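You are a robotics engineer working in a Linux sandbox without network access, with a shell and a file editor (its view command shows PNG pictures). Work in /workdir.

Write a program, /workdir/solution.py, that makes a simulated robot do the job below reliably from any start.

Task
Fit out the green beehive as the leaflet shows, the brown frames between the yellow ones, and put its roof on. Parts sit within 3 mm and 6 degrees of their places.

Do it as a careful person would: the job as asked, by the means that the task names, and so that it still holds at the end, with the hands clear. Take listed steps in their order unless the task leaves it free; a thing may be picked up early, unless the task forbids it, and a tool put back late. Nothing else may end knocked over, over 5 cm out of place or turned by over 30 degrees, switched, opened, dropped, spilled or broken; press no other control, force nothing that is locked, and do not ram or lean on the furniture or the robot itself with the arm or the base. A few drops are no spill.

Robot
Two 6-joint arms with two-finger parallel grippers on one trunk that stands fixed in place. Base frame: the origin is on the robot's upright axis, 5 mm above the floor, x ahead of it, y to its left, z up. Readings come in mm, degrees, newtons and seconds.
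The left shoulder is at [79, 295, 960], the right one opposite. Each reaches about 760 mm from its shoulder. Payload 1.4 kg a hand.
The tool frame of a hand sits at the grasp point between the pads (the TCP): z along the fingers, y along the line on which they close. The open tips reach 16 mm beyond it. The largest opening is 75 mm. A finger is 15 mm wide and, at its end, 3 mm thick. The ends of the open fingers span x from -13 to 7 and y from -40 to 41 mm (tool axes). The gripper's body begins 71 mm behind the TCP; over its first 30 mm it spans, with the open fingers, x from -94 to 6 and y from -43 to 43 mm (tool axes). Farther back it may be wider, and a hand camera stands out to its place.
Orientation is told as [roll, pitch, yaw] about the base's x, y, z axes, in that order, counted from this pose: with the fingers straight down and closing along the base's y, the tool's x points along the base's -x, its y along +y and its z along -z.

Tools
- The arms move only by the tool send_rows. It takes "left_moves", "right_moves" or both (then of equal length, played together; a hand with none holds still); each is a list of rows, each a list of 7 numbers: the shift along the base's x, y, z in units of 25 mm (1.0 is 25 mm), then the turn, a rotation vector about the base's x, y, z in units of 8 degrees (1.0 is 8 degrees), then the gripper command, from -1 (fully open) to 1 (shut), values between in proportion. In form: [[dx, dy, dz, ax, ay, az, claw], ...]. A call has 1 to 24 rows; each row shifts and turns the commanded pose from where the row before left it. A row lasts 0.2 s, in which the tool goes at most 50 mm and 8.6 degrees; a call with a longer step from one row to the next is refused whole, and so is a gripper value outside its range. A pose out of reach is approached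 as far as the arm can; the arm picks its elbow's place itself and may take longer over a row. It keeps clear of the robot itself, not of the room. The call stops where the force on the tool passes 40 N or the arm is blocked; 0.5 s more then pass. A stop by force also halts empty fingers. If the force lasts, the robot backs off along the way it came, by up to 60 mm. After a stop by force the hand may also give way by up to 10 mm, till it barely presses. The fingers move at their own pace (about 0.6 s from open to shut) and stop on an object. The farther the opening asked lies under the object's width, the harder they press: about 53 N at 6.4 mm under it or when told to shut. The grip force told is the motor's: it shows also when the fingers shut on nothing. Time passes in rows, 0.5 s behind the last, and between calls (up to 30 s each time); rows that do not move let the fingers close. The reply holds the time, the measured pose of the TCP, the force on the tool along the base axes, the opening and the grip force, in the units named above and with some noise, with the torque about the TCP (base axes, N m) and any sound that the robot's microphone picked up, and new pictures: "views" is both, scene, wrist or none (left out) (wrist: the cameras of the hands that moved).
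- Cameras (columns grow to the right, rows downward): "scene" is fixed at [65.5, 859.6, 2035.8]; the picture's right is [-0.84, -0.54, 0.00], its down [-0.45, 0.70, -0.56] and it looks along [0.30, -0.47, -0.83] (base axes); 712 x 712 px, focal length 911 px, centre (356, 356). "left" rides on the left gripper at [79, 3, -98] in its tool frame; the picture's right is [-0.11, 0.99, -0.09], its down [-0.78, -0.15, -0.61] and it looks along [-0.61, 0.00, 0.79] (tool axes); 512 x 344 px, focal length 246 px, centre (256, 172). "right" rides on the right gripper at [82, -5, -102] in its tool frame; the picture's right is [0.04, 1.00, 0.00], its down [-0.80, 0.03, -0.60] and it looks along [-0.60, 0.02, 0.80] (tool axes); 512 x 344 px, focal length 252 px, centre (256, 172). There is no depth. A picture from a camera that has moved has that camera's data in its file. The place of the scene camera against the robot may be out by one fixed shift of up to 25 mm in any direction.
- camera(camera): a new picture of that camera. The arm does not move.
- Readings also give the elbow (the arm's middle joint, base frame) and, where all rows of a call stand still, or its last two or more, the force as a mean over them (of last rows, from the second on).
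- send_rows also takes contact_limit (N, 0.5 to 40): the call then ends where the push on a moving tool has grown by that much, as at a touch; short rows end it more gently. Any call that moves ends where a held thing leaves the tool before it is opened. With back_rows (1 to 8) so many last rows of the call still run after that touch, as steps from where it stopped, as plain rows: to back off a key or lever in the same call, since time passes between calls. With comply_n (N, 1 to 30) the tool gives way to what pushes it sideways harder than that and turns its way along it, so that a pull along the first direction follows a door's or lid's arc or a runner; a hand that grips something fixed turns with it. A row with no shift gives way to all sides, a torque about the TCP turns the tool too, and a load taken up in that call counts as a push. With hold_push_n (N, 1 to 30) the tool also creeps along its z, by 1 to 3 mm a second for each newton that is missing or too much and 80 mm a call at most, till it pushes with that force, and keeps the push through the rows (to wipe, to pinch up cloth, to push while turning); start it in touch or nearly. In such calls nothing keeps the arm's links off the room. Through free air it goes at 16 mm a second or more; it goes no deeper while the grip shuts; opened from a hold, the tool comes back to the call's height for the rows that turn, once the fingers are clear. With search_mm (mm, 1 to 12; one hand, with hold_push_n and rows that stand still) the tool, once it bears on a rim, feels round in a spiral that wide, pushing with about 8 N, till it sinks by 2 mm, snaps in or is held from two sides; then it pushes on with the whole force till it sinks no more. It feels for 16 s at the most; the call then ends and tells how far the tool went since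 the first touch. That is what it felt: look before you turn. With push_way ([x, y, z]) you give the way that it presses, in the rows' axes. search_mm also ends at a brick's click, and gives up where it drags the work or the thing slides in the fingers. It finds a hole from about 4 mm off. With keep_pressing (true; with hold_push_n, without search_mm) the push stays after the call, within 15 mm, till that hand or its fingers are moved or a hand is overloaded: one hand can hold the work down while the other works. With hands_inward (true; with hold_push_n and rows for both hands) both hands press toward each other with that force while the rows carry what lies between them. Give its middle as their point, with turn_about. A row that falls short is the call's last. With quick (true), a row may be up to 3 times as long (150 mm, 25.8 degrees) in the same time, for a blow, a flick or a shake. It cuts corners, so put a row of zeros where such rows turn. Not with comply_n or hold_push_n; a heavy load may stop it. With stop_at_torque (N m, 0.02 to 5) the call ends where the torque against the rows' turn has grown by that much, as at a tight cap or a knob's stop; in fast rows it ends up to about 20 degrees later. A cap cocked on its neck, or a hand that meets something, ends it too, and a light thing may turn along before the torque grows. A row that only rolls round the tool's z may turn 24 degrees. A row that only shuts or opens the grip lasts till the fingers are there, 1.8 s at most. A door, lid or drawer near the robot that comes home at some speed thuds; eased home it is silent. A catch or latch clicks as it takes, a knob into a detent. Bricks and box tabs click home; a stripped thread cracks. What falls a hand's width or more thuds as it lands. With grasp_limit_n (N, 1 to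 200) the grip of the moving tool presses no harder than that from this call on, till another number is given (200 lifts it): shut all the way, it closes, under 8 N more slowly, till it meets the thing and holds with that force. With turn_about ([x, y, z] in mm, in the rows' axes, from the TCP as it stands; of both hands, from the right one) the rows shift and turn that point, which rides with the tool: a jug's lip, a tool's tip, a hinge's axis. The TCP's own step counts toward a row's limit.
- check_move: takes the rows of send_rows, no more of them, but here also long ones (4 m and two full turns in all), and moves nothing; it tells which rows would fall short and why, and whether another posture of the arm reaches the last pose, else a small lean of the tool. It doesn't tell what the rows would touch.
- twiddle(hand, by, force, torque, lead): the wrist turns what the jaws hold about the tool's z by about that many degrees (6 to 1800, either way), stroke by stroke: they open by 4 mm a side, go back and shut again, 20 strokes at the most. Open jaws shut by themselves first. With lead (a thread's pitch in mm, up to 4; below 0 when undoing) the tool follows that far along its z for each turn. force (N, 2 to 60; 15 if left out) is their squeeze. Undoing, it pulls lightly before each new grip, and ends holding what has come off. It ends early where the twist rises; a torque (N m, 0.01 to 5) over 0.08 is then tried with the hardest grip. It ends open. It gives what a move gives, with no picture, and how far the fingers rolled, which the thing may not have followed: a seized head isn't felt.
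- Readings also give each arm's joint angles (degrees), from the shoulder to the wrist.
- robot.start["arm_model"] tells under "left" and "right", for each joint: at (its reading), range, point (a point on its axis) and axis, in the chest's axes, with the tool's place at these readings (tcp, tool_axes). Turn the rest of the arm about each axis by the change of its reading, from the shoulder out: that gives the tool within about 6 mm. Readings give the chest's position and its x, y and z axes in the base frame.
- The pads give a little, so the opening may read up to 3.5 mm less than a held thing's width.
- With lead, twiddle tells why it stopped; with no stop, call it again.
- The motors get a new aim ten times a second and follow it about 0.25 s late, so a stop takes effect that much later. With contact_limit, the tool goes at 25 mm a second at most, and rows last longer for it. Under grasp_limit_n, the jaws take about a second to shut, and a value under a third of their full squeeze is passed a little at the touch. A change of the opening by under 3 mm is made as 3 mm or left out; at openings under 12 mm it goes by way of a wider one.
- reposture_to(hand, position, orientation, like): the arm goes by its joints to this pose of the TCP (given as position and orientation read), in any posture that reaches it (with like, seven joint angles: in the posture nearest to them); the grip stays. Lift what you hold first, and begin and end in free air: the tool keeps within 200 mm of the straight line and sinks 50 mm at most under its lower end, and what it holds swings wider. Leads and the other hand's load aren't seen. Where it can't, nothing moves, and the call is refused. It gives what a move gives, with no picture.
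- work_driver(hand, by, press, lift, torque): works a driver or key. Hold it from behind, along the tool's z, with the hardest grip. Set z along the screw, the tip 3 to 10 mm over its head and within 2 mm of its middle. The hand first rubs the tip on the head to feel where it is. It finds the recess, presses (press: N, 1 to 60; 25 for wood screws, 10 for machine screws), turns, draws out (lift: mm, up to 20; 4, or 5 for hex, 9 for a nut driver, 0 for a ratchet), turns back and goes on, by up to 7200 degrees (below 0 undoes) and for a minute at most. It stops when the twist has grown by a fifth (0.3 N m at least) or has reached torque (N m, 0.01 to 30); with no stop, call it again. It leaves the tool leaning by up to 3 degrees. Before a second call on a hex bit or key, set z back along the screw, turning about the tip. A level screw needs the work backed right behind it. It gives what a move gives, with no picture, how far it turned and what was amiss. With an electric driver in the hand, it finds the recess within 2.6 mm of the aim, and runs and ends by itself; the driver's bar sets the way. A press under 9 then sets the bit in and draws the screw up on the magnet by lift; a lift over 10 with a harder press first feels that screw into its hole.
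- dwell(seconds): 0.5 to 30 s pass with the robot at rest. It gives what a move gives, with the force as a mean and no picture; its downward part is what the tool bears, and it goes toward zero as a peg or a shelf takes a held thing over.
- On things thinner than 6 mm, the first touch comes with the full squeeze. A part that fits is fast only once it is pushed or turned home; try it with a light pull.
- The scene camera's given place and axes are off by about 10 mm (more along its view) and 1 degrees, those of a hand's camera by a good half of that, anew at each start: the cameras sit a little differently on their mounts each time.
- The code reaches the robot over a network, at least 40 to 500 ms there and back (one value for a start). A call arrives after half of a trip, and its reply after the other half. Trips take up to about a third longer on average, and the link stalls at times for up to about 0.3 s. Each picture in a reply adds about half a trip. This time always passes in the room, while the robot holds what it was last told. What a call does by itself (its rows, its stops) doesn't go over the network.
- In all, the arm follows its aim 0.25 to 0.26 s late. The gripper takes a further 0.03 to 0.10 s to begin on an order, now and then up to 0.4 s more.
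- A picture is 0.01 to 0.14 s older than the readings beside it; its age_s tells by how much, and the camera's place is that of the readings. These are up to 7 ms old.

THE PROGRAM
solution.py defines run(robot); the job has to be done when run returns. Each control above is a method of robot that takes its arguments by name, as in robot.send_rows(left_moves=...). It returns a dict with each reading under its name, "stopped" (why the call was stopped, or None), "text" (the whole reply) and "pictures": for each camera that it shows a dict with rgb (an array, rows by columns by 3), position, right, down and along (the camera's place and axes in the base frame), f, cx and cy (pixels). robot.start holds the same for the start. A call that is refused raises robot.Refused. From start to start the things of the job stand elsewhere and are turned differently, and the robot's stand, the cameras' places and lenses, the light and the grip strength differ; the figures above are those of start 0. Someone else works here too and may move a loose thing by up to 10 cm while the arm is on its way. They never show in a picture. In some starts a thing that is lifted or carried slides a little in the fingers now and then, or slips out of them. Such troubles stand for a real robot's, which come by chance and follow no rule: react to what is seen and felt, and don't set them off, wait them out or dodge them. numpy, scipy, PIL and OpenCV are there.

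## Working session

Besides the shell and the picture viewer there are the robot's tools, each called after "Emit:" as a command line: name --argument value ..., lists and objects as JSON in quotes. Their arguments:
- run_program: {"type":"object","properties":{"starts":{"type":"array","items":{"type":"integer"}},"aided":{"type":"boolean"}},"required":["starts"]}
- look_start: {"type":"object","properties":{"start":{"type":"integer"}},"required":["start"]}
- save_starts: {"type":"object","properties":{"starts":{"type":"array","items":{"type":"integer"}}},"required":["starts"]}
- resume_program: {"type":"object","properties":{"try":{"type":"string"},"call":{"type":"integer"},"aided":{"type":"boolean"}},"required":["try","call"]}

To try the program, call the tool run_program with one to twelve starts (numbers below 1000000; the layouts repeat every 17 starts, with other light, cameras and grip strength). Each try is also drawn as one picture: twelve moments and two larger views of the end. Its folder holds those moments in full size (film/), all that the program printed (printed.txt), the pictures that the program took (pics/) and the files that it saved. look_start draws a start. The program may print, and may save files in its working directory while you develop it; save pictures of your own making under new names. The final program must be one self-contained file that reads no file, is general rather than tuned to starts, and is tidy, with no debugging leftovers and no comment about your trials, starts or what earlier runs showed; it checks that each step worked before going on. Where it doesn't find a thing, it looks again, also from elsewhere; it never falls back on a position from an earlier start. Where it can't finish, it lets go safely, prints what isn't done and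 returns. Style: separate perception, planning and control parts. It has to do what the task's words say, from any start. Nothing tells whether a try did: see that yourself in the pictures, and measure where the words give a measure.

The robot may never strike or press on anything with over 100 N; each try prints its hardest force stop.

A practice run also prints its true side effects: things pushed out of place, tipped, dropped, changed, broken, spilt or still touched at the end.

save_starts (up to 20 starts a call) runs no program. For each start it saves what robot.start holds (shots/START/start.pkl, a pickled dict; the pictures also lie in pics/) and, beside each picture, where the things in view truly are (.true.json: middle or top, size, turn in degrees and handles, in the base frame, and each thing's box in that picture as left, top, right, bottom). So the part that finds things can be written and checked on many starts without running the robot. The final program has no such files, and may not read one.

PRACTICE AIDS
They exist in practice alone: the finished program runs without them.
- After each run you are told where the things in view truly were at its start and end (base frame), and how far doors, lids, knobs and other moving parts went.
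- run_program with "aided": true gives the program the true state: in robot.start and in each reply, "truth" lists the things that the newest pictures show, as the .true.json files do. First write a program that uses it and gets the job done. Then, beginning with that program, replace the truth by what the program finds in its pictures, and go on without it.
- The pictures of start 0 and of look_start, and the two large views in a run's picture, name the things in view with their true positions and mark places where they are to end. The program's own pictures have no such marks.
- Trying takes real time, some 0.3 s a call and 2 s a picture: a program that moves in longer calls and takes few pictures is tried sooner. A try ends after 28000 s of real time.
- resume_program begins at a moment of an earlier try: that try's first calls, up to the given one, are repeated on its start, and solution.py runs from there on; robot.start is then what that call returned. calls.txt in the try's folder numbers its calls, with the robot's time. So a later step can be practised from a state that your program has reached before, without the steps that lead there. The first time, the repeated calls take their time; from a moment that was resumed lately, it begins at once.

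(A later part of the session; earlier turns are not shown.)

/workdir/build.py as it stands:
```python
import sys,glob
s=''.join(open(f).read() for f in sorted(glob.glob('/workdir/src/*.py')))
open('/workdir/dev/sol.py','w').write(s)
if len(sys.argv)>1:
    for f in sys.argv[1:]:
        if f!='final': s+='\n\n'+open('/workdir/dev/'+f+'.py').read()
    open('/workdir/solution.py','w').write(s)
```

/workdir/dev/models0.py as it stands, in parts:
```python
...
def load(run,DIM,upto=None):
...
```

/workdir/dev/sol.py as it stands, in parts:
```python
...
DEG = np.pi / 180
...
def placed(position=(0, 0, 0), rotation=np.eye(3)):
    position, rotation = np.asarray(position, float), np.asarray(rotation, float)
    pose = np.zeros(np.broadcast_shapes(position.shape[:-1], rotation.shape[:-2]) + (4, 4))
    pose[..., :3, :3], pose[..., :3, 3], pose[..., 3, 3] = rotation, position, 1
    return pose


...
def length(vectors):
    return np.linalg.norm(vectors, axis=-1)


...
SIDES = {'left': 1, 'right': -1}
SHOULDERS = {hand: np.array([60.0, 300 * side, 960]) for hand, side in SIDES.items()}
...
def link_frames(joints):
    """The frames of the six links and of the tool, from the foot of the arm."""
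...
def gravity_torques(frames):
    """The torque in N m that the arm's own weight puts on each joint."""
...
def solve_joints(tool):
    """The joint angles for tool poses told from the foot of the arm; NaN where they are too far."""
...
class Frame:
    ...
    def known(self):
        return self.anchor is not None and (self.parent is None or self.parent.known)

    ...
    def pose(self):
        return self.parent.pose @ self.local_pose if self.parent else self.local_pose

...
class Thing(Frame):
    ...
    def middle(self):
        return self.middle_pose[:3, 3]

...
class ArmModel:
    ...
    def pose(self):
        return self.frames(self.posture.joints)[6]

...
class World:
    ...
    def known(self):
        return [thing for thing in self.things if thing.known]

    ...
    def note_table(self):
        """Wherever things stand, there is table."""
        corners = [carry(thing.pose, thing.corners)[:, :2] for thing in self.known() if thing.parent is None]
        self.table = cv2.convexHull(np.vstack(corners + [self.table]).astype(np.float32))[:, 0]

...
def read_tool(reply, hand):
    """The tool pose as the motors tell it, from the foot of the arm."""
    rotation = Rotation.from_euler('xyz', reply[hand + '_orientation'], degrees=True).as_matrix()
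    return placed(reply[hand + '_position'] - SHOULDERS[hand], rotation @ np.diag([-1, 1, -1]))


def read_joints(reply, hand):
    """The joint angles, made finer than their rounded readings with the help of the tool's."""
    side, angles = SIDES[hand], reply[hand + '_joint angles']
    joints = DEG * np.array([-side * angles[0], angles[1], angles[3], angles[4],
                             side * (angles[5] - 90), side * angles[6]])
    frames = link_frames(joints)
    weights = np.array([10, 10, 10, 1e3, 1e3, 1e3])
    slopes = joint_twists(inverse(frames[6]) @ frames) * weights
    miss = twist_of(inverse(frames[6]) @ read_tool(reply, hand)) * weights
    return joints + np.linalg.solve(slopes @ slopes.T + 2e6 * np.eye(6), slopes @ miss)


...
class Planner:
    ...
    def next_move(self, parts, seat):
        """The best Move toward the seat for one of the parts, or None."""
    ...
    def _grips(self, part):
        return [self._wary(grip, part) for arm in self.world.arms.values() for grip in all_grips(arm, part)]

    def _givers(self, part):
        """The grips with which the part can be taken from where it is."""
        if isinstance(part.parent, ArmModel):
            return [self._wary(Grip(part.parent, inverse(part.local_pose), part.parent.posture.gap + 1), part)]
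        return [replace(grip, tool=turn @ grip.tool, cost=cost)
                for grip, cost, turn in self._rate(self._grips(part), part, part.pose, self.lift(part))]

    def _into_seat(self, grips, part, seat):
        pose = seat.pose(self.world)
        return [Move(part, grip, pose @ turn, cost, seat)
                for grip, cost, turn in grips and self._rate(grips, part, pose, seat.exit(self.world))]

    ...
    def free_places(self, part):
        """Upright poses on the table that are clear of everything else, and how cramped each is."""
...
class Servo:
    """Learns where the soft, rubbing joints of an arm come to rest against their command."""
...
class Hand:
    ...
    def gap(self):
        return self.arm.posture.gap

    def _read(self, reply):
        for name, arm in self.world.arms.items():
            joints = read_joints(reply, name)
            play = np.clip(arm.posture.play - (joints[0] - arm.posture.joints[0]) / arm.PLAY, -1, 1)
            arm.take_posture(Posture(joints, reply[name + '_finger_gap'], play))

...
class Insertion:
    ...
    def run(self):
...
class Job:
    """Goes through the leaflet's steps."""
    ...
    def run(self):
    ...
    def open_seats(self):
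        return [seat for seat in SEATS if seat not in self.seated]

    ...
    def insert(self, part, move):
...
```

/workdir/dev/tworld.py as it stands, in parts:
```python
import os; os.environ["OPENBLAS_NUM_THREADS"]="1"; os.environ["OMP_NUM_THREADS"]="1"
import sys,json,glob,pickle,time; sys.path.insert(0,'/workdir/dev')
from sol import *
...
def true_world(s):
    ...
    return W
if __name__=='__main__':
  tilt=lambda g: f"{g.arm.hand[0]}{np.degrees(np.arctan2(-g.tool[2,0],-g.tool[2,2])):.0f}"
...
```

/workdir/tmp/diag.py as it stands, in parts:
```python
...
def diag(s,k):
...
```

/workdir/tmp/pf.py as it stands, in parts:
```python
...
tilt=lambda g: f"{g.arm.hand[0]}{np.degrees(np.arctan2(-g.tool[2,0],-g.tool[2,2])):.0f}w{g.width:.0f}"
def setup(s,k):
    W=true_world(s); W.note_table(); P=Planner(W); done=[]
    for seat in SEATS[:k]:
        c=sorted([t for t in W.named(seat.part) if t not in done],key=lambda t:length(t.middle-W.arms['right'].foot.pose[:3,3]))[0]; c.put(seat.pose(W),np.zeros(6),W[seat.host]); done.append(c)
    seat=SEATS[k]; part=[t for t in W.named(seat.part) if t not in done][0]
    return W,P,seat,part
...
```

```bash
cd /workdir && sed -n 1,380p src/d_vision.py
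```

```text
# ======================================================================================================
# Perception: pictures and the edges in them
# ======================================================================================================

# A surface is a material on a face that is turned up (even index) or is not (odd index).
SURFACE_MEAN = np.array([look[side] for look in MATERIALS.values() for side in (0, 1)], np.float32)
SURFACE_SPREAD = np.repeat(np.array([look[2] for look in MATERIALS.values()], np.float32), 2, 0)
TABLE_SURFACE, ROBOT_SURFACE = 0, 2 * MATERIAL_INDEX['robot']
LOOK_AXES = np.array([[1 / 3, 1, 0], [1 / 3, -1, 1], [1 / 3, 0, -1]], np.float32)


def look_of(colours):
    return np.log(np.clip(colours, 0, 1) + np.float32(0.08)) @ LOOK_AXES


class Picture:
    """A picture from a camera that sits at `mount` on `carrier`, an arm or a fixed frame."""

    def __init__(self, shot, carrier, mount, postures=None, palette=SURFACE_MEAN):
        self.colours = np.sqrt(cv2.GaussianBlur(np.asarray(shot['rgb'], np.float32) ** 2, (0, 0), 0.6)) / 255
        self.focal, self.centre = shot['f'], np.array([shot['cx'], shot['cy']]) - 0.5
        self.size = np.array(self.colours.shape[1::-1])
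        self.carrier, self.mount, self.postures = carrier, mount, postures
        self.hidden = np.zeros(self.colours.shape[:2], np.uint8)
        self.surface_mean = palette.copy()

    @property
    def pose(self):
        return self.carrier.pose @ self.mount

    def pixels(self, points):
        """Where points that are given in the camera's frame show."""
        return points[..., :2] / np.maximum(points[..., 2:], 1) * self.focal + self.centre

    def rays(self, pixels):
        return unit(np.c_[(pixels - self.centre) / self.focal, np.ones(len(pixels))])

    def shows(self, points):
        pixels = self.pixels(points)
        inside = (points[:, 2] > 30) & (pixels > 4).all(1) & (pixels < self.size - 5).all(1)
        columns, rows = pixels[inside].astype(int).T
        inside[inside] = self.hidden[rows, columns] == 0
        return inside

    def sees(self, points, camera, scene):
        """Which points of the world nothing hides from the camera."""
        visible = self.shows(carry(inverse(camera), points))
        ways = points[visible] - camera[:3, 3]
        visible[visible] = cast_rays(camera[:3, 3], unit(ways), scene)[0] > length(ways) - 3
        return visible

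    def looks_at(self, points, camera):
        columns, rows = np.round(self.pixels(carry(inverse(camera), points))).astype(int).T
        return look_of(self.colours[rows, columns])

    def sample(self, pixels, manner=cv2.INTER_LINEAR):
        return cv2.remap(self.colours, pixels.astype(np.float32), None, manner, borderMode=cv2.BORDER_REPLICATE)

    def likeness(self, looks, surface):
        apart = (((looks - self.surface_mean[surface]) / SURFACE_SPREAD[surface]) ** 2).sum(-1)
        # Whatever lies beyond the table counts as table, so any colour is a little like it.
        return 1 / np.square(np.square(1 + apart / 8)) + np.float32(0.06) * (surface == TABLE_SURFACE)

    def rather(self, looks, surface, rival):
        """From 0 to 1: how much the looks are those of `surface` and not of `rival`."""
        own = self.likeness(looks, surface)
        return own / (own + 0.3 * self.likeness(looks, rival) + 0.04)

    def hide_block(self, corners, rim):
        corners = corners[corners[:, 2] > 10]
        if len(corners) > 2:
            hull = cv2.convexHull(np.round(self.pixels(corners)).astype(np.int32))
            cv2.fillConvexPoly(self.hidden, hull, 1)
            cv2.polylines(self.hidden, [hull], True, 1, 2 * rim)

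    def hide_robot(self, world):
        view = inverse(self.pose)
        for arm in world.arms.values():
            own = arm is self.carrier
            for block in gripper_blocks(arm.posture.gap):
                self.hide_block(carry(view @ arm.pose, block), 3 if own else 5)
            middles, radii = arm.balls(arm.posture.joints, arm.posture.gap)
            for middle, radius in zip(carry(view, middles), radii):
                if middle[2] > 1.2 * radius and radius > (35 if own else 8):
                    self.hide_block(middle + 1.1 * radius * unit(grid(*[(-1, 0, 1)] * 3)), 1)
        self.hide_block(carry(view @ world.base.pose, grid(*np.linspace(*TRUNK, 9).T)), 1)

    def learn_table_colour(self):
        points = carry(inverse(self.pose), grid(range(280, 760, 12), range(-450, 500, 12), [0]))
        points = points[self.shows(points)]
        if len(points) > 150:
            looks = look_of(self.sample(self.pixels(points)[None]))[0]
            usual = self.likeness(looks, TABLE_SURFACE) - 0.059
            for _ in range(6):
                weights = (self.likeness(looks, TABLE_SURFACE) - 0.059) ** 2 * usual ** 0.2 * np.exp(looks[:, 0])
                self.surface_mean[TABLE_SURFACE, 1:] = weights @ looks[:, 1:] / weights.sum()


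def find_palette(world, pictures):
    """The looks of the surfaces to the camera that took the pictures. Those not seen get its colour cast."""
    scene, materials, shifts = [(thing, thing.pose) for thing in world.known()], [], []
    for picture in pictures:
        with world.at(picture.postures):
            camera = picture.pose
        rays = picture.rays(grid(*(range(0, size, 4) for size in picture.size)))
        rays = rays[picture.shows(100 * rays)]
        surfaces = cast_rays(camera[:3, 3], rays @ camera[:3, :3].T, scene)[1]
        materials.append(surfaces // 2)
        shifts.append(picture.looks_at(100 * rays, np.eye(4))[:, 1:] - SURFACE_MEAN[surfaces, 1:])
    materials, shifts = np.concatenate(materials), np.vstack(shifts)
    own = {material: np.median(shifts[materials == material], 0) for material in range(1, len(MATERIALS))
           if (materials == material).sum() > 60}
    cast, palette = np.median([(0, 0), *own.values()], 0), SURFACE_MEAN.copy()
    palette[:, 1:] += np.repeat([0.3 * cast + 0.7 * own.get(index, cast) for index in range(len(MATERIALS))], 2, 0)
    return palette


def cast_rays(eye, rays, scene):
    """How far each ray goes among the (thing, pose) pairs of `scene`, and the surface that it meets."""
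    depths = np.where(rays[:, 2] < 0, (eye[2] + 2) / np.maximum(-rays[:, 2], 1e-3), 1e6)
    normals, materials = np.tile(Z, (len(rays), 1)), np.zeros(len(rays), int)
    for thing, pose in scene:
        rotation, scale = pose[:3, :3], thing.scale
        to_middle, radius = pose[:3, 3] + rotation @ thing.shape.middle * scale - eye, thing.shape.radius * scale
        along = rays @ to_middle
        near = np.flatnonzero((to_middle @ to_middle - along ** 2 < radius ** 2)
                              & (along > -radius) & (along - radius < depths))
        if len(near):
            depth, material, normal = thing.shape.cast((eye - pose[:3, 3]) @ rotation / scale,
                                                       rays[near] @ rotation)
            first = depth * scale < depths[near]
            near = near[first]
            depths[near], materials[near], normals[near] = depth[first] * scale, material[first], \
                normal[first] @ rotation.T
    return depths, 2 * materials + (normals[:, 2] < 0.6), normals


class Outline:
    """The edge points that a thing at `pose` would show, about `spacing` pixels apart.

    Each has its place on the thing, its pixel, the direction across the edge, the side on which the view
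    passes the thing, the surfaces `width` pixels to either side, and a weight that is small where another
    edge runs close by.
    """

    def __init__(self, picture, camera, thing, pose, scene, width=2.2, spacing=4.0):
        self.picture, self.thing = picture, thing
        view, eye = inverse(camera) @ pose, camera[:3, 3]
        points, ways = thing.shape.edges(inverse(view)[:3, 3] / thing.scale)
        seen = carry(view, points * thing.scale)
        pixels = picture.pixels(seen)
        along = picture.pixels(seen + ways @ view[:3, :3].T) - pixels
        thinned = (np.arange(len(points)) * 0.618) % 1 < length(along) * Shape.SPACING / spacing
        keep = np.flatnonzero(thinned & picture.shows(seen))
        keep = keep[cast_rays(eye, unit(seen[keep]) @ camera[:3, :3].T, scene)[0] > length(seen[keep]) - 0.6]
        across = unit(along[keep]) @ [[0, 1], [-1, 0]]
        probes = np.vstack([pixels[keep] + across * step for step in (-width, -0.4, 0.4, width)])
        depths, surfaces, normals = cast_rays(eye, picture.rays(probes) @ camera[:3, :3].T, scene)
        depths, surfaces, normals = depths.reshape(4, -1), surfaces.reshape(4, -1), normals.reshape(4, -1, 3)
        new_material = np.diff(surfaces // 2, axis=0) != 0
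        new_face = new_material | (length(np.diff(normals, axis=0)) > 0.5)
        weights = np.where(~new_face[0] & ~new_face[2], 1, 0.25 * (new_material[1] & (new_material.sum(0) == 1)))
        real = (new_face[1] | (np.abs(depths[1] - depths[2]) > 25)) & (weights > 0)
        self.points, self.pixels, self.across = points[keep][real], pixels[keep][real], across[real]
        self.outward = np.trunc(np.clip((depths[2] - depths[1])[real] / 3, -1, 1))
        self.sides, self.weights = surfaces[[0, 3]][:, real], weights[real] * np.where(new_material[1], 1, 0.5)[real]


def side_evidence(picture, sides, before, after):
    """From 0 to 1: whether these colours are those expected before and after an edge."""
    return (picture.rather(look_of(before), sides[0], sides[1]) + 0.04) \
        * (picture.rather(look_of(after), sides[1], sides[0]) + 0.04)


def rough_scores(outline, pixels, width):
    """For many placings (rows of `pixels`) of an outline: the summed evidence of edges within `width`."""
    before, after = (outline.picture.sample(pixels + side * width * outline.across) for side in BOTH_WAYS)
    contrast = (length(before - after) / (0.25 + np.maximum(before, after).max(-1))) ** 2
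    return (side_evidence(outline.picture, outline.sides, before, after) * contrast / (contrast + 0.01)) \
        @ outline.weights


class Matches:
    """The few best edges that the picture has across each point of an outline, up to `reach` pixels off."""

    def __init__(self, outline, reach):
        self.outline = outline
        step = 0.5 if reach < 8 else 1.0
        rim = round(2.5 / step)
        offsets = np.arange(-int(reach / step) - rim, int(reach / step) + rim + 1) * step
        line = outline.pixels[:, None] + outline.across[:, None] * offsets[:, None]
        along = outline.across[:, None, ::-1] * (1, -1)
        colours = sum(outline.picture.sample(line + along * aside, cv2.INTER_CUBIC) for aside in (-1.2, 0, 1.2)) / 3
        # A lens blurs the light, which is about the square of the colour, so an edge lies where that is steepest.
        slope, light_slope = (length(np.gradient(values, step, axis=1)) for values in (colours, colours ** 2))
        before, here, after = (light_slope[:, rim + i:len(offsets) - rim + i] for i in (-1, 0, 1))
        contrast = (slope / (0.25 + colours.max(2)))[:, rim:-rim] ** 2
        evidence = side_evidence(outline.picture, outline.sides[..., None], colours[:, :-2 * rim],
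                                 colours[:, 2 * rim:])
        evidence *= contrast / (contrast + 0.002) * (here >= before) * (here > after)
        peaks = offsets[rim:-rim] + step * np.clip((before - after) / np.minimum(before + after - 2 * here, -1e-9),
                                                   -1, 1) / 2
        best = np.argsort(-evidence, 1)[:, :4]
        self.offsets, self.evidence = np.take_along_axis(peaks, best, 1), np.take_along_axis(evidence, best, 1)

    def pull(self, pixels, blur):
        """For the points now at `pixels`: how far off the edges lie, and how much each counts."""
        misses = self.offsets - ((pixels - self.outline.pixels) * self.outline.across).sum(1)[:, None]
        odds = self.evidence * np.exp(-0.5 * (misses / blur) ** 2)
        total = odds.sum(1)
        return (odds * misses).sum(1) / (total + 1e-12), total / (total + 0.1) * self.outline.weights

    def slopes(self, seen):
        """How far across its edge each point moves in the picture for a mm in the camera's frame."""
        across = self.outline.across
        return np.c_[across, -(across * seen[:, :2]).sum(1) / seen[:, 2]] * self.outline.picture.focal / seen[:, 2:]


def find_camera_mount(shots, told):
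    """Where a hand's camera sits in the tool frame, from pictures of its open fingers."""
    picture = Picture({**shots[0], 'rgb': np.mean([shot['rgb'] for shot in shots], 0)}, None, told)
    z, back, front, thickness = FINGER[:-1].T
    rim = np.vstack([np.c_[front, FULL_GAP / 2 + thickness, z][::-1], np.c_[back, 0 * z + FULL_GAP / 2, z][:5]])
    half = np.vstack([np.linspace(a, b, 9)[1:-1] for a, b in zip(rim, rim[1:])])
    ways = np.repeat(unit(np.diff(rim, axis=0)), 7, 0)
    points, ways = np.vstack([half, half * (1, -1, 1)]), np.vstack([ways, ways * (-1, 1, -1)])

    def outline_from(mount):
        pixels, ahead = (picture.pixels(carry(inverse(mount), spots)) for spots in (points, points + ways))
        return SimpleNamespace(picture=picture, pixels=pixels, across=unit(ahead - pixels) @ [[0, 1], [-1, 0]],
                               sides=np.tile([[ROBOT_SURFACE], [TABLE_SURFACE]], len(points)),
                               weights=np.ones(len(points)))

    mounts = placed(grid(np.arange(-22, 23, 2), np.arange(-14, 15, 2), np.arange(-22, 23, 2))) @ told
    mount = mounts[rough_scores(outline_from(told), picture.pixels(carry(inverse(mounts), points)), 4).argmax()]
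    stiffness = np.diag([6.0 ** -2] * 3 + [(0.3 * DEG) ** -2] * 3)
    for reach in (7, 3):
        matches = Matches(outline_from(mount), reach)
        for blur in np.geomspace(0.5 * reach, 0.8, 6):
            seen = carry(inverse(mount), points)
            misses, weights = matches.pull(picture.pixels(seen), blur)
            slopes = -np.c_[matches.slopes(seen), np.cross(seen, matches.slopes(seen))]
            weighted = slopes.T * weights * 0.3 / blur ** 2
            mount = mount @ moved(np.linalg.solve(weighted @ slopes + stiffness,
                                                  weighted @ misses - stiffness @ twist_of(inverse(told) @ mount)))
    return mount


# ======================================================================================================
# Perception: following the things, and finding them
# ======================================================================================================

@dataclass
class Support:
    """How many edge points of a thing were expected in a picture, and how many were found."""
    expected: float = 0.0
    found: float = 0.0

    def __add__(self, other):
        return Support(self.expected + other.expected, self.found + other.found)

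    @property
    def share(self):
        return self.found / (self.expected + 2)

    @property
    def merit(self):
        return self.found - 0.6 * self.expected

    def under(self, share):
        return self.expected > 20 and self.share < share


def total(supports):
    return sum(supports, Support())


INSET = 0.7


class Tracker:
    """Corrects the belief by the edges that a picture shows."""

    def __init__(self, world):
        self.world, self.belief = world, world.belief
        self.random = np.random.default_rng(0)

    def outlines(self, picture, things, **manner):
        camera, poses = picture.pose, {thing: thing.pose for thing in self.world.known()}
        outlines = [Outline(picture, camera, thing, poses[thing], poses.items(), **manner) for thing in things]
        return [outline for outline in outlines if outline.weights.sum() > 4]

    def absorb(self, picture, things=None, least_share=0.35):
        """Returns each thing's Support. A picture that fits badly as a whole leaves the belief as it was."""
        with self.world.at(picture.postures):
            outlines = self.outlines(picture, things or self.world.known())
            links = {outline.thing: self._link(picture, outline.thing) for outline in outlines}
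            doubts = {outline.thing: self._doubt(outline, links[outline.thing]) for outline in outlines}
            before, supports, things = self.belief.mean.copy(), {}, list(links)
            if not things:
                return supports
            if max(doubts.values()) > 4:
                self._align_roughly(picture, {thing: links[thing] for thing in things if doubts[thing] > 3},
                                    max(doubts.values()))
            for reach in (7, 3):
                matches = [Matches(outline, reach) for outline in self.outlines(picture, things)]
                for blur in np.geomspace(0.45 * reach, 0.8, 5):
                    gain = self._step(picture, matches, links, blur, before, supports)
                things = [thing for thing in things if supports.get(thing, Support()).share > 0.25]
            if total(supports.values()).share > least_share:
                self.belief.cov = (gain + gain.T) / 2
            else:
                self.belief.mean = before
            return supports

    def _link(self, picture, thing):
        """How the thing's pose against the camera, about its middle, and its size go with the unknowns."""
        motion = adjoint(inverse(thing.middle_pose)) @ (thing.jacobian() - picture.carrier.jacobian())
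        return np.vstack([motion, self.belief.columns(thing.scale_slot, [[1]])])

    def _doubt(self, outline, link):
        """By about how many pixels the outline may be off."""
        thing, picture = outline.thing, outline.picture
        variances = np.diag(link @ self.belief.cov @ link.T)
        spread = np.sqrt(variances[:3].sum() + variances[3:].sum() * thing.shape.radius ** 2 / 2)
        return spread * picture.focal / max(length(thing.middle - picture.pose[:3, 3]), thing.shape.radius)

    def _align_roughly(self, picture, links, doubt):
        """Moves the mean to the best of many draws from the belief, drawn ever closer round the best."""
        values, vectors = np.linalg.eigh(self.belief.cov)
        root, view = vectors * np.sqrt(np.maximum(values, 0)), inverse(picture.pose)
        spread, best = 1.2, np.zeros((1, len(root)))
        outlines = self.outlines(picture, list(links), width=4, spacing=9)
        while spread * doubt > 1.5:
            draws = np.vstack([best, np.resize(best, (400, len(root)))
                               + spread * self.random.normal(size=(400, len(root))) @ root.T])
            scores = np.zeros(len(draws))
            for outline in outlines:
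                thing, changes = outline.thing, draws @ links[outline.thing].T
                points = outline.points * (thing.scale + changes[:, 6:, None]) - thing.shape.middle * thing.scale
                pixels = picture.pixels(carry(view @ thing.middle_pose @ moved(changes[:, :6]), points))
                scores += rough_scores(outline, pixels, np.clip(0.4 * spread * doubt, 2.5, 8))
            spread, best = 0.6 * spread, draws[np.argsort(-scores)[:8]]
        self.belief.mean = self.belief.mean + best[0]

    def _step(self, picture, all_matches, links, blur, before, supports):
        """One Gauss-Newton step of the Kalman update; returns the covariance that would follow."""
        belief, view = self.belief, inverse(picture.pose)
        information, push = np.zeros_like(belief.cov), np.zeros_like(before)
        for matches in all_matches:
            outline, thing = matches.outline, matches.outline.thing
            to_camera, arms = view @ thing.middle_pose, (outline.points - thing.shape.middle) * thing.scale
            seen = carry(to_camera, arms)
            misses, weights = matches.pull(picture.pixels(seen), blur)
            supports[thing] = Support(outline.weights.sum(), weights.sum())
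            slopes = matches.slopes(seen) @ to_camera[:3, :3]
            slopes = np.c_[slopes, np.cross(arms, slopes), (slopes * outline.points).sum(1),
                           length(slopes) * outline.outward]
            weighted = slopes.T * weights / blur ** 2
            # The edge points of one thing err together by this much, however many they are.
            common = (0.15 + 0.2 * length(to_camera[:3, 3]) / picture.focal) \
                / np.r_[1, 1, 1, [thing.shape.radius] * 3, thing.shape.radius / 2, INSET]
            weighted = links[thing].T @ np.linalg.solve(np.eye(8) + weighted @ slopes * common ** 2, weighted)[:7]
            information += weighted @ slopes[:, :7] @ links[thing]
            push += weighted @ misses
        gain = np.linalg.solve(np.eye(len(before)) + belief.cov @ information, belief.cov)
        belief.mean = before + gain @ (push + information @ (belief.mean - before))
        return gain


WORK_AREA = np.array([[200.0, -620], [860, 680]])
UPRIGHT = np.eye(4)[None]


def around(point, reach):
    return point[:2] + np.array([[-reach], [reach]])
```

```bash
cd /workdir && sed -n 381,706p src/d_vision.py
```

```text
class Finder:
    """Looks in some pictures for a thing, with all that rests in it, where the belief does not have it."""

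    CELL = 5.0

    def __init__(self, tracker, thing, pictures, least_share=0.58):
        self.world, self.tracker, self.thing, self.least_share = tracker.world, tracker, thing, least_share
        self.step = 2 + thing.shape.radius / 18
        start = self.world.save()
        thing.put(np.eye(4), np.zeros(6))
        self.group = {member: member.pose for member in self.world.family(thing)}
        self.world.restore(start)
        self.scene = [(other, other.pose) for other in self.world.known() if other not in self.group]
        self.cameras = {}
        for picture in pictures:
            with self.world.at(picture.postures):
                self.cameras[picture] = picture.pose
        self.world.restore(start)

    def find(self, area=WORK_AREA, rests=UPRIGHT, beacon=None, spots=None):
        """Puts the thing where the pictures show it and returns True, or changes nothing.

        `rests` are the ways in which it may lie on the table. It is sought at `spots`, or else where the
        colour of `beacon` shows, which is the thing itself or the one in its middle.
        """
        fits = []
        for guess, views in self._guesses(area, rests, beacon or self.thing, spots):
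            about = placed(carry(guess, self.thing.shape.core[None] * self.thing.scale)[0])
            fits += [self._fit(pose, views) for pose in (guess, about @ turned(2, np.pi) @ inverse(about) @ guess)]
            if max(support.share for support, _ in fits) > 0.72:
                break
        return self._take_best(fits)

    def find_shifted(self):
        """Like `find`, for a thing that somebody has pushed along the table."""
        rest, spacing = self.thing.pose, 10 * self.step
        shifts = np.arange(-round(110 / spacing), round(110 / spacing) + 1) * spacing
        guesses = [self._best_pose(self.thing.middle + shift, rest, [0]) for shift in grid(shifts, shifts, [0])]
        return self._take_best([self._fit(pose, views) for score, pose, views in
                                sorted(guesses, key=lambda guess: -guess[0])[:2] if score > 0.1])

    def _take_best(self, fits):
        fits = [fit for fit in fits if fit[0].share > self.least_share and fit[0].found > 15]
        if fits:
            self.world.restore(max(fits, key=lambda fit: fit[0].merit)[1])
            for member in self.group:
                member.misses = 0
        return bool(fits)

    def _fit(self, guess, views):
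        """The support that a guess finds, and the belief that would follow from it."""
        world, thing, start = self.world, self.thing, self.world.save()
        for _ in range(2):
            world.restore(start)
            thing.put(guess, np.array([1, 1, 0, 0, 0, 0]) * (2 + thing.shape.radius / 20) + (0, 0, 0, 0, 0, 6))
            support = total(total(self.tracker.absorb(picture, list(self.group)).values()) for picture in views)
            guess, fitted = thing.pose, world.save()
            if not 0.45 < support.share < 0.72:
                break
        if self._fill(guess, views) < 0.3 or self._cuts_into_others(guess):
            support = Support()
        world.restore(start)
        return support, fitted

    def _fill(self, pose, views):
        """From 0 to 1: how well the colours within the outline are those of the thing."""
        thing, votes = self.thing, [0]
        points = carry(pose, grid(*np.linspace(*thing.shape.bounds, 9)[1:-1].T) * thing.scale)
        for picture in views:
            camera = self.cameras[picture]
            seen = points[picture.shows(carry(inverse(camera), points))]
            rays = unit(seen - camera[:3, 3])
            far, behind, _ = cast_rays(camera[:3, 3], rays, self.scene)
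            near, surfaces, _ = cast_rays(camera[:3, 3], rays, [(member, pose @ place)
                                                                for member, place in self.group.items()])
            votes += list(picture.rather(picture.looks_at(seen, camera), surfaces, behind)[near < far - 1])
        return np.mean(votes)

    def _cuts_into_others(self, pose):
        return any(overlap(self.thing, pose, other, place) > 3 for other, place in self.scene)

    def _guesses(self, area, rests, beacon, spots):
        """Likely poses, the better ones sooner, each with the pictures that show it well."""
        ranked = [spots or self._spots(beacon, rest @ self.group[beacon], area) for rest in rests]
        for first in range(0, 12, 3):
            guesses = [self._best_pose(spot, rest) for rest, spots in zip(rests, ranked)
                       for spot in spots[first:first + 3]]
            for score, pose, views in sorted(guesses, key=lambda guess: -guess[0])[:3]:
                if score > 0.1:
                    yield pose, views

    def _spots(self, thing, pose, area):
        """Places where the colour of the thing's first solid shows at that solid's height."""
        shape, surface = thing.shape, 2 * thing.shape.material[0]
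        corners = carry(pose, grid(*zip(shape.low[0], shape.high[0])) * thing.scale)
        xs, ys = (np.arange(low, high, self.CELL) for low, high in area.T)
        points = grid(xs, ys, [corners[:, 2].max()])
        votes, counts = np.zeros(len(points)), np.full(len(points), 0.5)
        for picture, camera in self.cameras.items():
            index = np.flatnonzero(picture.shows(carry(inverse(camera), points)))
            ways = points[index] - camera[:3, 3]
            depths, behind, _ = cast_rays(camera[:3, 3], unit(ways), self.scene)
            looks, open_to_view = picture.looks_at(points[index], camera), depths > length(ways) - 3
            own = np.maximum(picture.likeness(looks, surface), 0.5 * picture.likeness(looks, surface + 1))
            votes[index] += open_to_view * own / (own + 2 * picture.likeness(looks, behind) + 0.1)
            counts[index] += open_to_view
        size = np.sqrt(np.ptp(corners[:, :2], axis=0).prod())
        inner, outer = (np.divide(*(cv2.GaussianBlur(sums.reshape(len(xs), -1), (0, 0), blur / self.CELL).ravel()
                                    for sums in (votes, counts))) for blur in (size / 3, size))
        # The more of the kit is known, the less likely the rest lies far outside of it.
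        beyond = self.world.overhang(points) - 40 * (len(self.world.things) - len(self.scene))
        heat, spots = (inner - outer) * np.interp(beyond, (0, 100), (1, 0.3)), []
        while len(spots) < 12 and heat.max() > 0.006:
            spots.append(points[heat.argmax()])
            heat[length(points - spots[-1]) < 0.5 * size + 15] = 0
        return spots

    def _best_views(self, spot):
        """Four pictures that show the spot large, and from different sides."""
        pictures, cameras = list(self.cameras), np.array(list(self.cameras.values()))
        round_it = spot + grid((-1, 0, 1), (-1, 0, 1), [0]) * self.thing.shape.radius / 2
        ways = cameras[:, :3, 3] - spot
        worth = np.array([picture.sees(round_it, camera, self.scene).mean() ** 2 * picture.focal
                          for picture, camera in self.cameras.items()]) / length(ways) * (0.5 + unit(ways)[:, 2])
        views = []
        while len(views) < 4 and worth.max() > 0:
            views.append(pictures[worth.argmax()])
            worth *= np.minimum(length(unit(ways) - unit(ways)[worth.argmax()]) / 0.7, 1)
        return views

    def _best_pose(self, spot, rest, headings=np.arange(0, 360, 15) * DEG):
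        """Tries the headings and a grid of shifts round the spot."""
        shape, views, step = self.thing.shape, self._best_views(spot), self.step
        shifts = grid(range(-5, 6), range(-5, 6), [0]) * step
        rest = placed(carry(rest, shape.core[None] * self.thing.scale)[0] * (-1, -1, 0)) @ rest
        symmetric = (shape.kind == POST).all() and abs(rest[2, 2]) > 0.9
        best = 0, None, views
        for heading in headings[:1 if symmetric else None]:
            pose = placed(spot * (1, 1, 0)) @ turned(2, heading) @ rest
            members = [(member, pose @ place) for member, place in self.group.items()]
            found, expected = np.zeros(len(shifts)), 6
            for picture in views[:3]:
                camera = self.cameras[picture]
                width = np.clip(0.8 * step * picture.focal / length(spot - camera[:3, 3]), 2.5, 7)
                for member, place in members:
                    outline = Outline(picture, camera, member, place, members + self.scene, width, 2 * width)
                    if len(outline.points):
                        seen = carry(inverse(camera), carry(place, outline.points * member.scale) + shifts[:, None])
                        found += rough_scores(outline, picture.pixels(seen), width)
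                        expected += outline.weights.sum()
            if found.max() / expected > best[0]:
                best = found.max() / expected, placed(shifts[found.argmax()]) @ pose, views
        return best


class Inventory:
    """Finds the whole kit as it is laid out before the job."""

    ORDER = ('hive', 'crown board', 'feeder', 'rack', 'roof', 'landing board', 'feed bung', 'cell plug',
             'entrance slide', 'vent slide', 'holder', 'float')
    HANGING = (0.6, 1.5, 0.5, 0.2, 0.4, 0.6)

    def __init__(self, eyes):
        self.eyes, self.world, self.tracker = eyes, eyes.world, eyes.tracker
        self.first_doubt = self.world.belief.cov.copy()

    def missing(self):
        return [name for name in self.ORDER if not self.world[name].known]

    def complete(self, pictures, least_share):
        searches = {'rack': self._find_rack, 'entrance slide': self._find_slide, 'vent slide': self._find_slide,
                    'holder': self._find_holder}
        for name in self.missing():
            found = searches.get(name, Finder.find)(Finder(self.tracker, self.world[name], pictures, least_share))
            self.world.note_table()
            if found and name in ('hive', 'rack'):
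                self._refit(pictures)
        self._refit(pictures)

    def _refit(self, pictures):
        """Searching reads the same pictures many times, so the belief is built anew from one reading."""
        self.world.belief.cov = self.first_doubt.copy()
        for thing in self.world.known():
            if thing.parent is self.world['rack']:
                thing.put(thing.parent.pose @ thing.anchor, self.HANGING, thing.parent, thing.middle_pose)
            else:
                thing.loosen((2, 2, 0.7, 1, 1, 2) if 'slide' in thing.name else (5, 5, 0, 0, 0, 2))
        for picture in sorted(pictures, key=self._edge_count, reverse=True):
            self.tracker.absorb(picture, least_share=0.55)
        self.eyes.learn_colours(pictures)

    def _edge_count(self, picture):
        with self.world.at(picture.postures):
            return sum(outline.weights.sum() for outline in self.tracker.outlines(picture, self.world.known()))

    def _find_rack(self, finder):
        rack, frames, excluder = finder.thing, self.world.named('any frame'), self.world['excluder']
        rack.put(np.eye(4), np.zeros(6))
        for part, place in zip(frames + [excluder], [(-76, 0, 20), (-38, 0, 20), (38, 0, 20), (76, 0, 20), (0, 0, 9)]):
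            part.put(placed(np.multiply(place, part.scale)), self.HANGING, rack)
        rack.anchor = None
        if not Finder(self.tracker, rack, finder.cameras, finder.least_share).find(beacon=excluder):
            return False
        frames.sort(key=lambda frame: self._yellowness(frame, finder.cameras))
        for frame, name in zip(frames, ['brood frame'] * 2 + ['honey frame'] * 2):
            frame.name = name
        return True

    def _yellowness(self, frame, cameras):
        points = carry(frame.pose, grid((-3, 3), range(-50, 51, 10), [106]) * frame.scale)
        scene, votes = [(thing, thing.pose) for thing in self.world.known()], [0]
        yellow, brown = 2 * MATERIAL_INDEX['yellow'], 2 * MATERIAL_INDEX['brown']
        for picture, camera in cameras.items():
            looks = picture.looks_at(points[picture.sees(points, camera, scene)], camera)
            votes += list(picture.rather(looks, yellow, brown) - picture.rather(looks, brown, yellow))
        return np.mean(votes)

    def _slides(self):
        return [thing for thing in self.world.known() if 'slide' in thing.name]

    def _find_slide(self, finder):
        """The slides stand near each other on the holder's base, in its slot or beside it."""
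        raised = placed([6 * Z])
        return any(finder.find(around(slide.middle, 90), raised) for slide in self._slides()) \
            or finder.find(rests=raised)

    def _find_holder(self, finder):
        """The holder is dark, but it must be under the slides, so less evidence will do."""
        slides, finder.least_share = self._slides(), 0.42
        if not slides or not finder.find(spots=[np.mean([slide.middle for slide in slides], 0) * (1, 1, 0.3)]):
            return False
        for slide in slides:
            slide.put(slide.pose, (1, 1, 0.7, 1, 1, 2), finder.thing)
        return True


class Eyes:
    """Takes pictures and keeps the belief up to date with them."""

    def __init__(self, robot, world):
        self.robot, self.world, self.tracker = robot, world, Tracker(world)
        told = world.base.pose @ read_camera(robot.start['pictures']['scene'])
        world.scene_camera.put(told, (14, 14, 18, 0.8, 0.8, 0.8), world.base)
        self.palettes, self.unseen = {}, set()

    def learn_colours(self, pictures):
        for carrier in {picture.carrier for picture in pictures}:
            taken = [picture for picture in pictures if picture.carrier is carrier]
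            self.palettes[carrier] = find_palette(self.world, taken)
            for picture in taken:
                picture.surface_mean[2:] = self.palettes[carrier][2:]

    def shoot(self, camera):
        postures = {hand: arm.posture for hand, arm in self.world.arms.items()}
        return {**self.robot.camera(camera=camera)['pictures'][camera], 'camera': camera, 'postures': postures}

    def develop(self, shot):
        arm = self.world.arms.get(shot['camera'])
        carrier, mount = (arm, arm.camera_mount) if arm else (self.world.scene_camera, np.eye(4))
        picture = Picture(shot, carrier, mount, shot['postures'], self.palettes.get(carrier, SURFACE_MEAN))
        with self.world.at(picture.postures):
            picture.hide_robot(self.world)
            picture.learn_table_colour()
        return picture

    def picture(self, camera):
        return self.develop(self.shoot(camera))

    def look(self, arm, needed=()):
        """Takes in a picture from the arm's camera. The needed things are sought harder than the others."""
        picture = self.picture(arm.hand)
        supports = self._follow(picture, self.world.known(), needed)
        strays = []
        for thing, support in supports.items():
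            if support.under(0.42):
                thing.misses += 1
            elif support.share > 0.55:
                thing.misses = 0
            if thing.parent is None and thing.misses < 4 and support.under(0.55 if thing in needed else 0.35):
                strays.append(thing)
        if strays:
            self._find_shifted(strays, [picture, self.picture('scene')])
        return supports

    def check_table(self):
        """Lets the scene camera tell what has been moved. It is too far off to refine the rest."""
        picture, start = self.picture('scene'), self.world.save()
        supports = self.tracker.absorb(picture)
        self.world.restore(start)
        unseen = {thing for thing, support in supports.items() if thing.parent is None and support.under(0.35)}
        self._find_shifted(unseen - self.unseen, [picture])
        self.unseen = unseen

    def find_again(self, thing, pictures):
        """Whether the pictures show the thing, be it in its old place or not."""
        start = self.world.save()
        support = total(self._follow(picture, self.world.known(), thing.stack).get(thing, Support())
                        for picture in pictures[1:])
        if support.share > 0.55:
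            thing.misses = 0
            return True
        self.world.restore(start)
        finder = Finder(self.tracker, thing, pictures)
        return finder.find_shifted() or finder.find(around(thing.middle, 200))

    def _follow(self, picture, things, needed):
        world, start = self.world, self.world.save()
        supports, best = self.tracker.absorb(picture, things), world.save()
        for amount in (3, 10):
            doubtful = [thing for thing in needed if supports.get(thing, Support()).under(0.62)]
            if doubtful:
                world.restore(start)
                for thing in doubtful:
                    thing.stir(amount)
                trial = self.tracker.absorb(picture, things)
                before, after = (total(each.get(thing, Support()) for thing in doubtful) for each in (supports, trial))
                if after.share > max(before.share + 0.07, 0.5) and after.found > before.found:
                    supports, best = trial, world.save()
        world.restore(best)
        return supports

    def _find_shifted(self, things, pictures):
        for thing in things:
            was = thing.middle
            found = Finder(self.tracker, thing, pictures).find_shifted()
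            trace('shifted?', thing.name, len(pictures), found, (thing.middle - was).round())
```

```bash
cd /workdir && cat > dev/mock.py <<'E'
import sys; sys.path.insert(0,'/workdir/dev')
from tworld import *
import sol
class Mock:
    class Refused(Exception): pass
    def __init__(s,n):
        s.start=pickle.load(open(f'/workdir/shots/{n}/start.pkl','rb')); s.cmd={h:read_tool(s.start,h) for h in SIDES}; s.gap={h:75. for h in SIDES}; s.width={h:0 for h in SIDES}; s.q={h:read_joints(s.start,h) for h in SIDES}; s.n=0; s.pics=0
    def reply(s):
        r={'stopped':None}
        for h,side in SIDES.items():
            q=s.q[h]; T=link_frames(q)[6]; d=q/DEG
            r[h+'_position']=T[:3,3]+SHOULDERS[h]; r[h+'_orientation']=Rotation.from_matrix(T[:3,:3]@np.diag([-1,1,-1])).as_euler('xyz',degrees=True)
            r[h+'_joint angles']=[-side*d[0],d[1],0,d[2],d[3],90+side*d[4],side*d[5]]; r[h+'_finger_gap']=s.gap[h]
        return r
    def send_rows(s,**kw):
        s.n+=1
        for k,rows in kw.items():
            h=k.split('_')[0]
            if h not in SIDES: continue
            for row in rows:
                row=np.array(row); assert length(row[:3])<=2 and length(row[3:6])<=8.6/8,row
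                c=s.cmd[h]; s.cmd[h]=placed(c[:3,3]+25*row[:3],Rotation.from_rotvec(row[3:6]*8*DEG).as_matrix()@c[:3,:3])
                a=solve_joints(s.cmd[h]); lag=(Servo.FRICTION+Servo.LOAD_FRICTION*np.abs(gravity_torques(link_frames(s.q[h]))))/Servo.STIFFNESS
                s.q[h]=np.clip(s.q[h],a-lag,a+lag)
            g=37.5*(1-row[6])
            if g>s.width[h]: s.width[h]=s.width[h]*(s.gap[h]>s.width[h])
            s.gap[h]=max(g,s.width[h])
        return s.reply()
def play(n,verbose=False):
    R=Mock(n); W=true_world(n); W.note_table(); old=sol.World; sol.World=lambda:W; J=Job(R); sol.World=old
    def look(*a,**k): R.pics+=1; return {}
    J.survey=lambda:None; J.eyes.look=J.eyes.check_table=look
    th=J.take_hold
    def take(part,grip,rising):
        sg=J.hands[grip.arm].set_gap
        def set_gap(g):
            if g==0: R.width[grip.arm.hand]=max(grip.width-1,1.5)
            sg(g)
        J.hands[grip.arm].set_gap=set_gap
        try: th(part,grip,rising)
        finally: del J.hands[grip.arm].set_gap
    J.take_hold=take
    t=time.time(); J.run(); print(n,'calls',R.n,'pics',R.pics,'open',len(J.open_seats()),round(time.time()-t))
if __name__=='__main__':
    for n in sys.argv[1:]: play(int(n))
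E
python build.py; (python dev/mock.py 17 > tmp/o1 2>&1 & python dev/mock.py 28 > tmp/o2 2>&1; wait; tail -n 20 tmp/o1 tmp/o2)
```

```text
==> tmp/o1 <==
17 calls 456 pics 403 open 0 45

==> tmp/o2 <==
Setback: no way to bring the roof to its place.
Setback: no way to bring the roof to its place.
Setback: no way to bring the roof to its place.
Setback: no way to bring the roof to its place.
Setback: no way to bring the roof to its place.
Setback: no way to bring the roof to its place.
Not done: roof
28 calls 367 pics 341 open 1 39
```

```bash
cd /workdir && cat > tmp/p2.py <<'E'
import sys; sys.path.insert(0,'/workdir/tmp')
from pf import *
for s in (11,28):
    W,P,seat,part=setup(s,13)
    gv=P._givers(part); grips=P._grips(part); last=P._into_seat(grips,part,seat)
    print(s,'roof',part.middle.round(),'hive',W['hive'].middle.round(),round(part.scale,2),'table',W.table.round().tolist())
    print(' givers',sorted({tilt(g) for g in gv})); print(' last',sorted({(tilt(m.grip),round(float(m.cost))) for m in last}))
    poses,cr=P.free_places(part); print(' free',len(poses),np.unique(poses[:,:2,3],axis=0).tolist())
    print(' things',[(t.name,t.middle[:2].round().tolist()) for t in W.known() if t.parent is None])
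    for k in range(3):
        m=P.next_move([part],seat); print('  ',m and (tilt(m.grip),m.taker and tilt(m.taker),round(m.cost,1),m.pose[:3,3].round()))
E
python tmp/p2.py; cat tmp/ho.py
```

```text
11 roof [623. 298.  32.] hive [570. -90.  75.] 1.05 table [[783.0, 309.0], [538.0, 434.0], [365.0, 145.0], [331.0, 55.0], [209.0, -441.0], [509.0, -540.0], [620.0, -369.0], [759.0, 106.0]]
 givers ['l20w17', 'l24w17', 'l28w17', 'l32w17', 'l36w17', 'l40w17', 'l44w17', 'l48w17', 'l52w17', 'l56w17', 'l60w17']
 last [('r68w17', 6)]
 free 442 [[290.0, -410.0], [290.0, -380.0], [290.0, -350.0], [290.0, -320.0], [320.0, -380.0], [320.0, -350.0], [320.0, -320.0], [320.0, -290.0], [320.0, -260.0], [320.0, -230.0], [320.0, -200.0], [350.0, -260.0], [350.0, -230.0], [350.0, -200.0], [350.0, -170.0], [350.0, -140.0], [350.0, -110.0], [350.0, -50.0], [530.0, 280.0], [530.0, 310.0], [560.0, 280.0], [560.0, 310.0], [560.0, 340.0], [560.0, 370.0], [590.0, 250.0], [590.0, 280.0], [590.0, 310.0], [590.0, 340.0], [620.0, 220.0], [620.0, 250.0], [620.0, 280.0], [620.0, 310.0], [620.0, 340.0], [650.0, 190.0], [650.0, 220.0], [650.0, 250.0], [650.0, 280.0], [650.0, 310.0], [680.0, 160.0], [680.0, 190.0], [680.0, 220.0], [680.0, 250.0], [680.0, 280.0], [680.0, 310.0], [710.0, 130.0], [710.0, 160.0], [710.0, 190.0], [710.0, 220.0], [710.0, 250.0], [710.0, 280.0]]
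 things [('hive', [570.0, -90.0]), ('rack', [508.0, -418.0]), ('holder', [473.0, 153.0]), ('roof', [623.0, 298.0])]
   ('l44w17', 'r68w17', np.float64(13.8), array([374., -14., 153.]))
   ('l44w17', 'r68w17', np.float64(13.6), array([331.,  -1., 126.]))
   ('l44w17', 'r68w17', np.float64(13.7), array([332.,  62., 140.]))
28 roof [623. 298.  32.] hive [570. -90.  75.] 1.05 table [[783.0, 309.0], [538.0, 434.0], [365.0, 145.0], [331.0, 55.0], [209.0, -441.0], [509.0, -540.0], [620.0, -369.0], [759.0, 106.0]]
 givers ['l20w17', 'l24w17', 'l28w17', 'l32w17', 'l36w17', 'l40w17', 'l44w17', 'l48w17', 'l52w17', 'l56w17', 'l60w17', 'l64w17']
 last []
 free 442 [[290.0, -410.0], [290.0, -380.0], [290.0, -350.0], [290.0, -320.0], [320.0, -380.0], [320.0, -350.0], [320.0, -320.0], [320.0, -290.0], [320.0, -260.0], [320.0, -230.0], [320.0, -200.0], [350.0, -260.0], [350.0, -230.0], [350.0, -200.0], [350.0, -170.0], [350.0, -140.0], [350.0, -110.0], [350.0, -50.0], [530.0, 280.0], [530.0, 310.0], [560.0, 280.0], [560.0, 310.0], [560.0, 340.0], [560.0, 370.0], [590.0, 250.0], [590.0, 280.0], [590.0, 310.0], [590.0, 340.0], [620.0, 220.0], [620.0, 250.0], [620.0, 280.0], [620.0, 310.0], [620.0, 340.0], [650.0, 190.0], [650.0, 220.0], [650.0, 250.0], [650.0, 280.0], [650.0, 310.0], [680.0, 160.0], [680.0, 190.0], [680.0, 220.0], [680.0, 250.0], [680.0, 280.0], [680.0, 310.0], [710.0, 130.0], [710.0, 160.0], [710.0, 190.0], [710.0, 220.0], [710.0, 250.0], [710.0, 280.0]]
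 things [('hive', [570.0, -90.0]), ('rack', [508.0, -418.0]), ('holder', [473.0, 153.0]), ('roof', [623.0, 298.0])]
   None
   None
   None
import sys; sys.path.insert(0,'/workdir/tmp')
from pf import *
for a in sys.argv[1:]:
    s,k=map(int,a.split(':')); W,P,seat,part=setup(s,k); grips=P._grips(part); gv=varied(P._givers(part),.15,40); last=P._into_seat(grips,part,seat)
    print(a,'givers',[tilt(g) for g in gv],'last',sorted({tilt(m.grip) for m in last}))
    t0=time.time(); mid=P._regrasps(part,varied(grips,.4,90),last); print(len(grips),len(varied(grips,.4,90)),'mid',[(tilt(m.grip),round(m.cost)) for m in mid],round(time.time()-t0,1))
    print('first',[(tilt(m.grip),tilt(m.taker),round(m.cost)) for m in P._regrasps(part,gv,mid)][:8])
```

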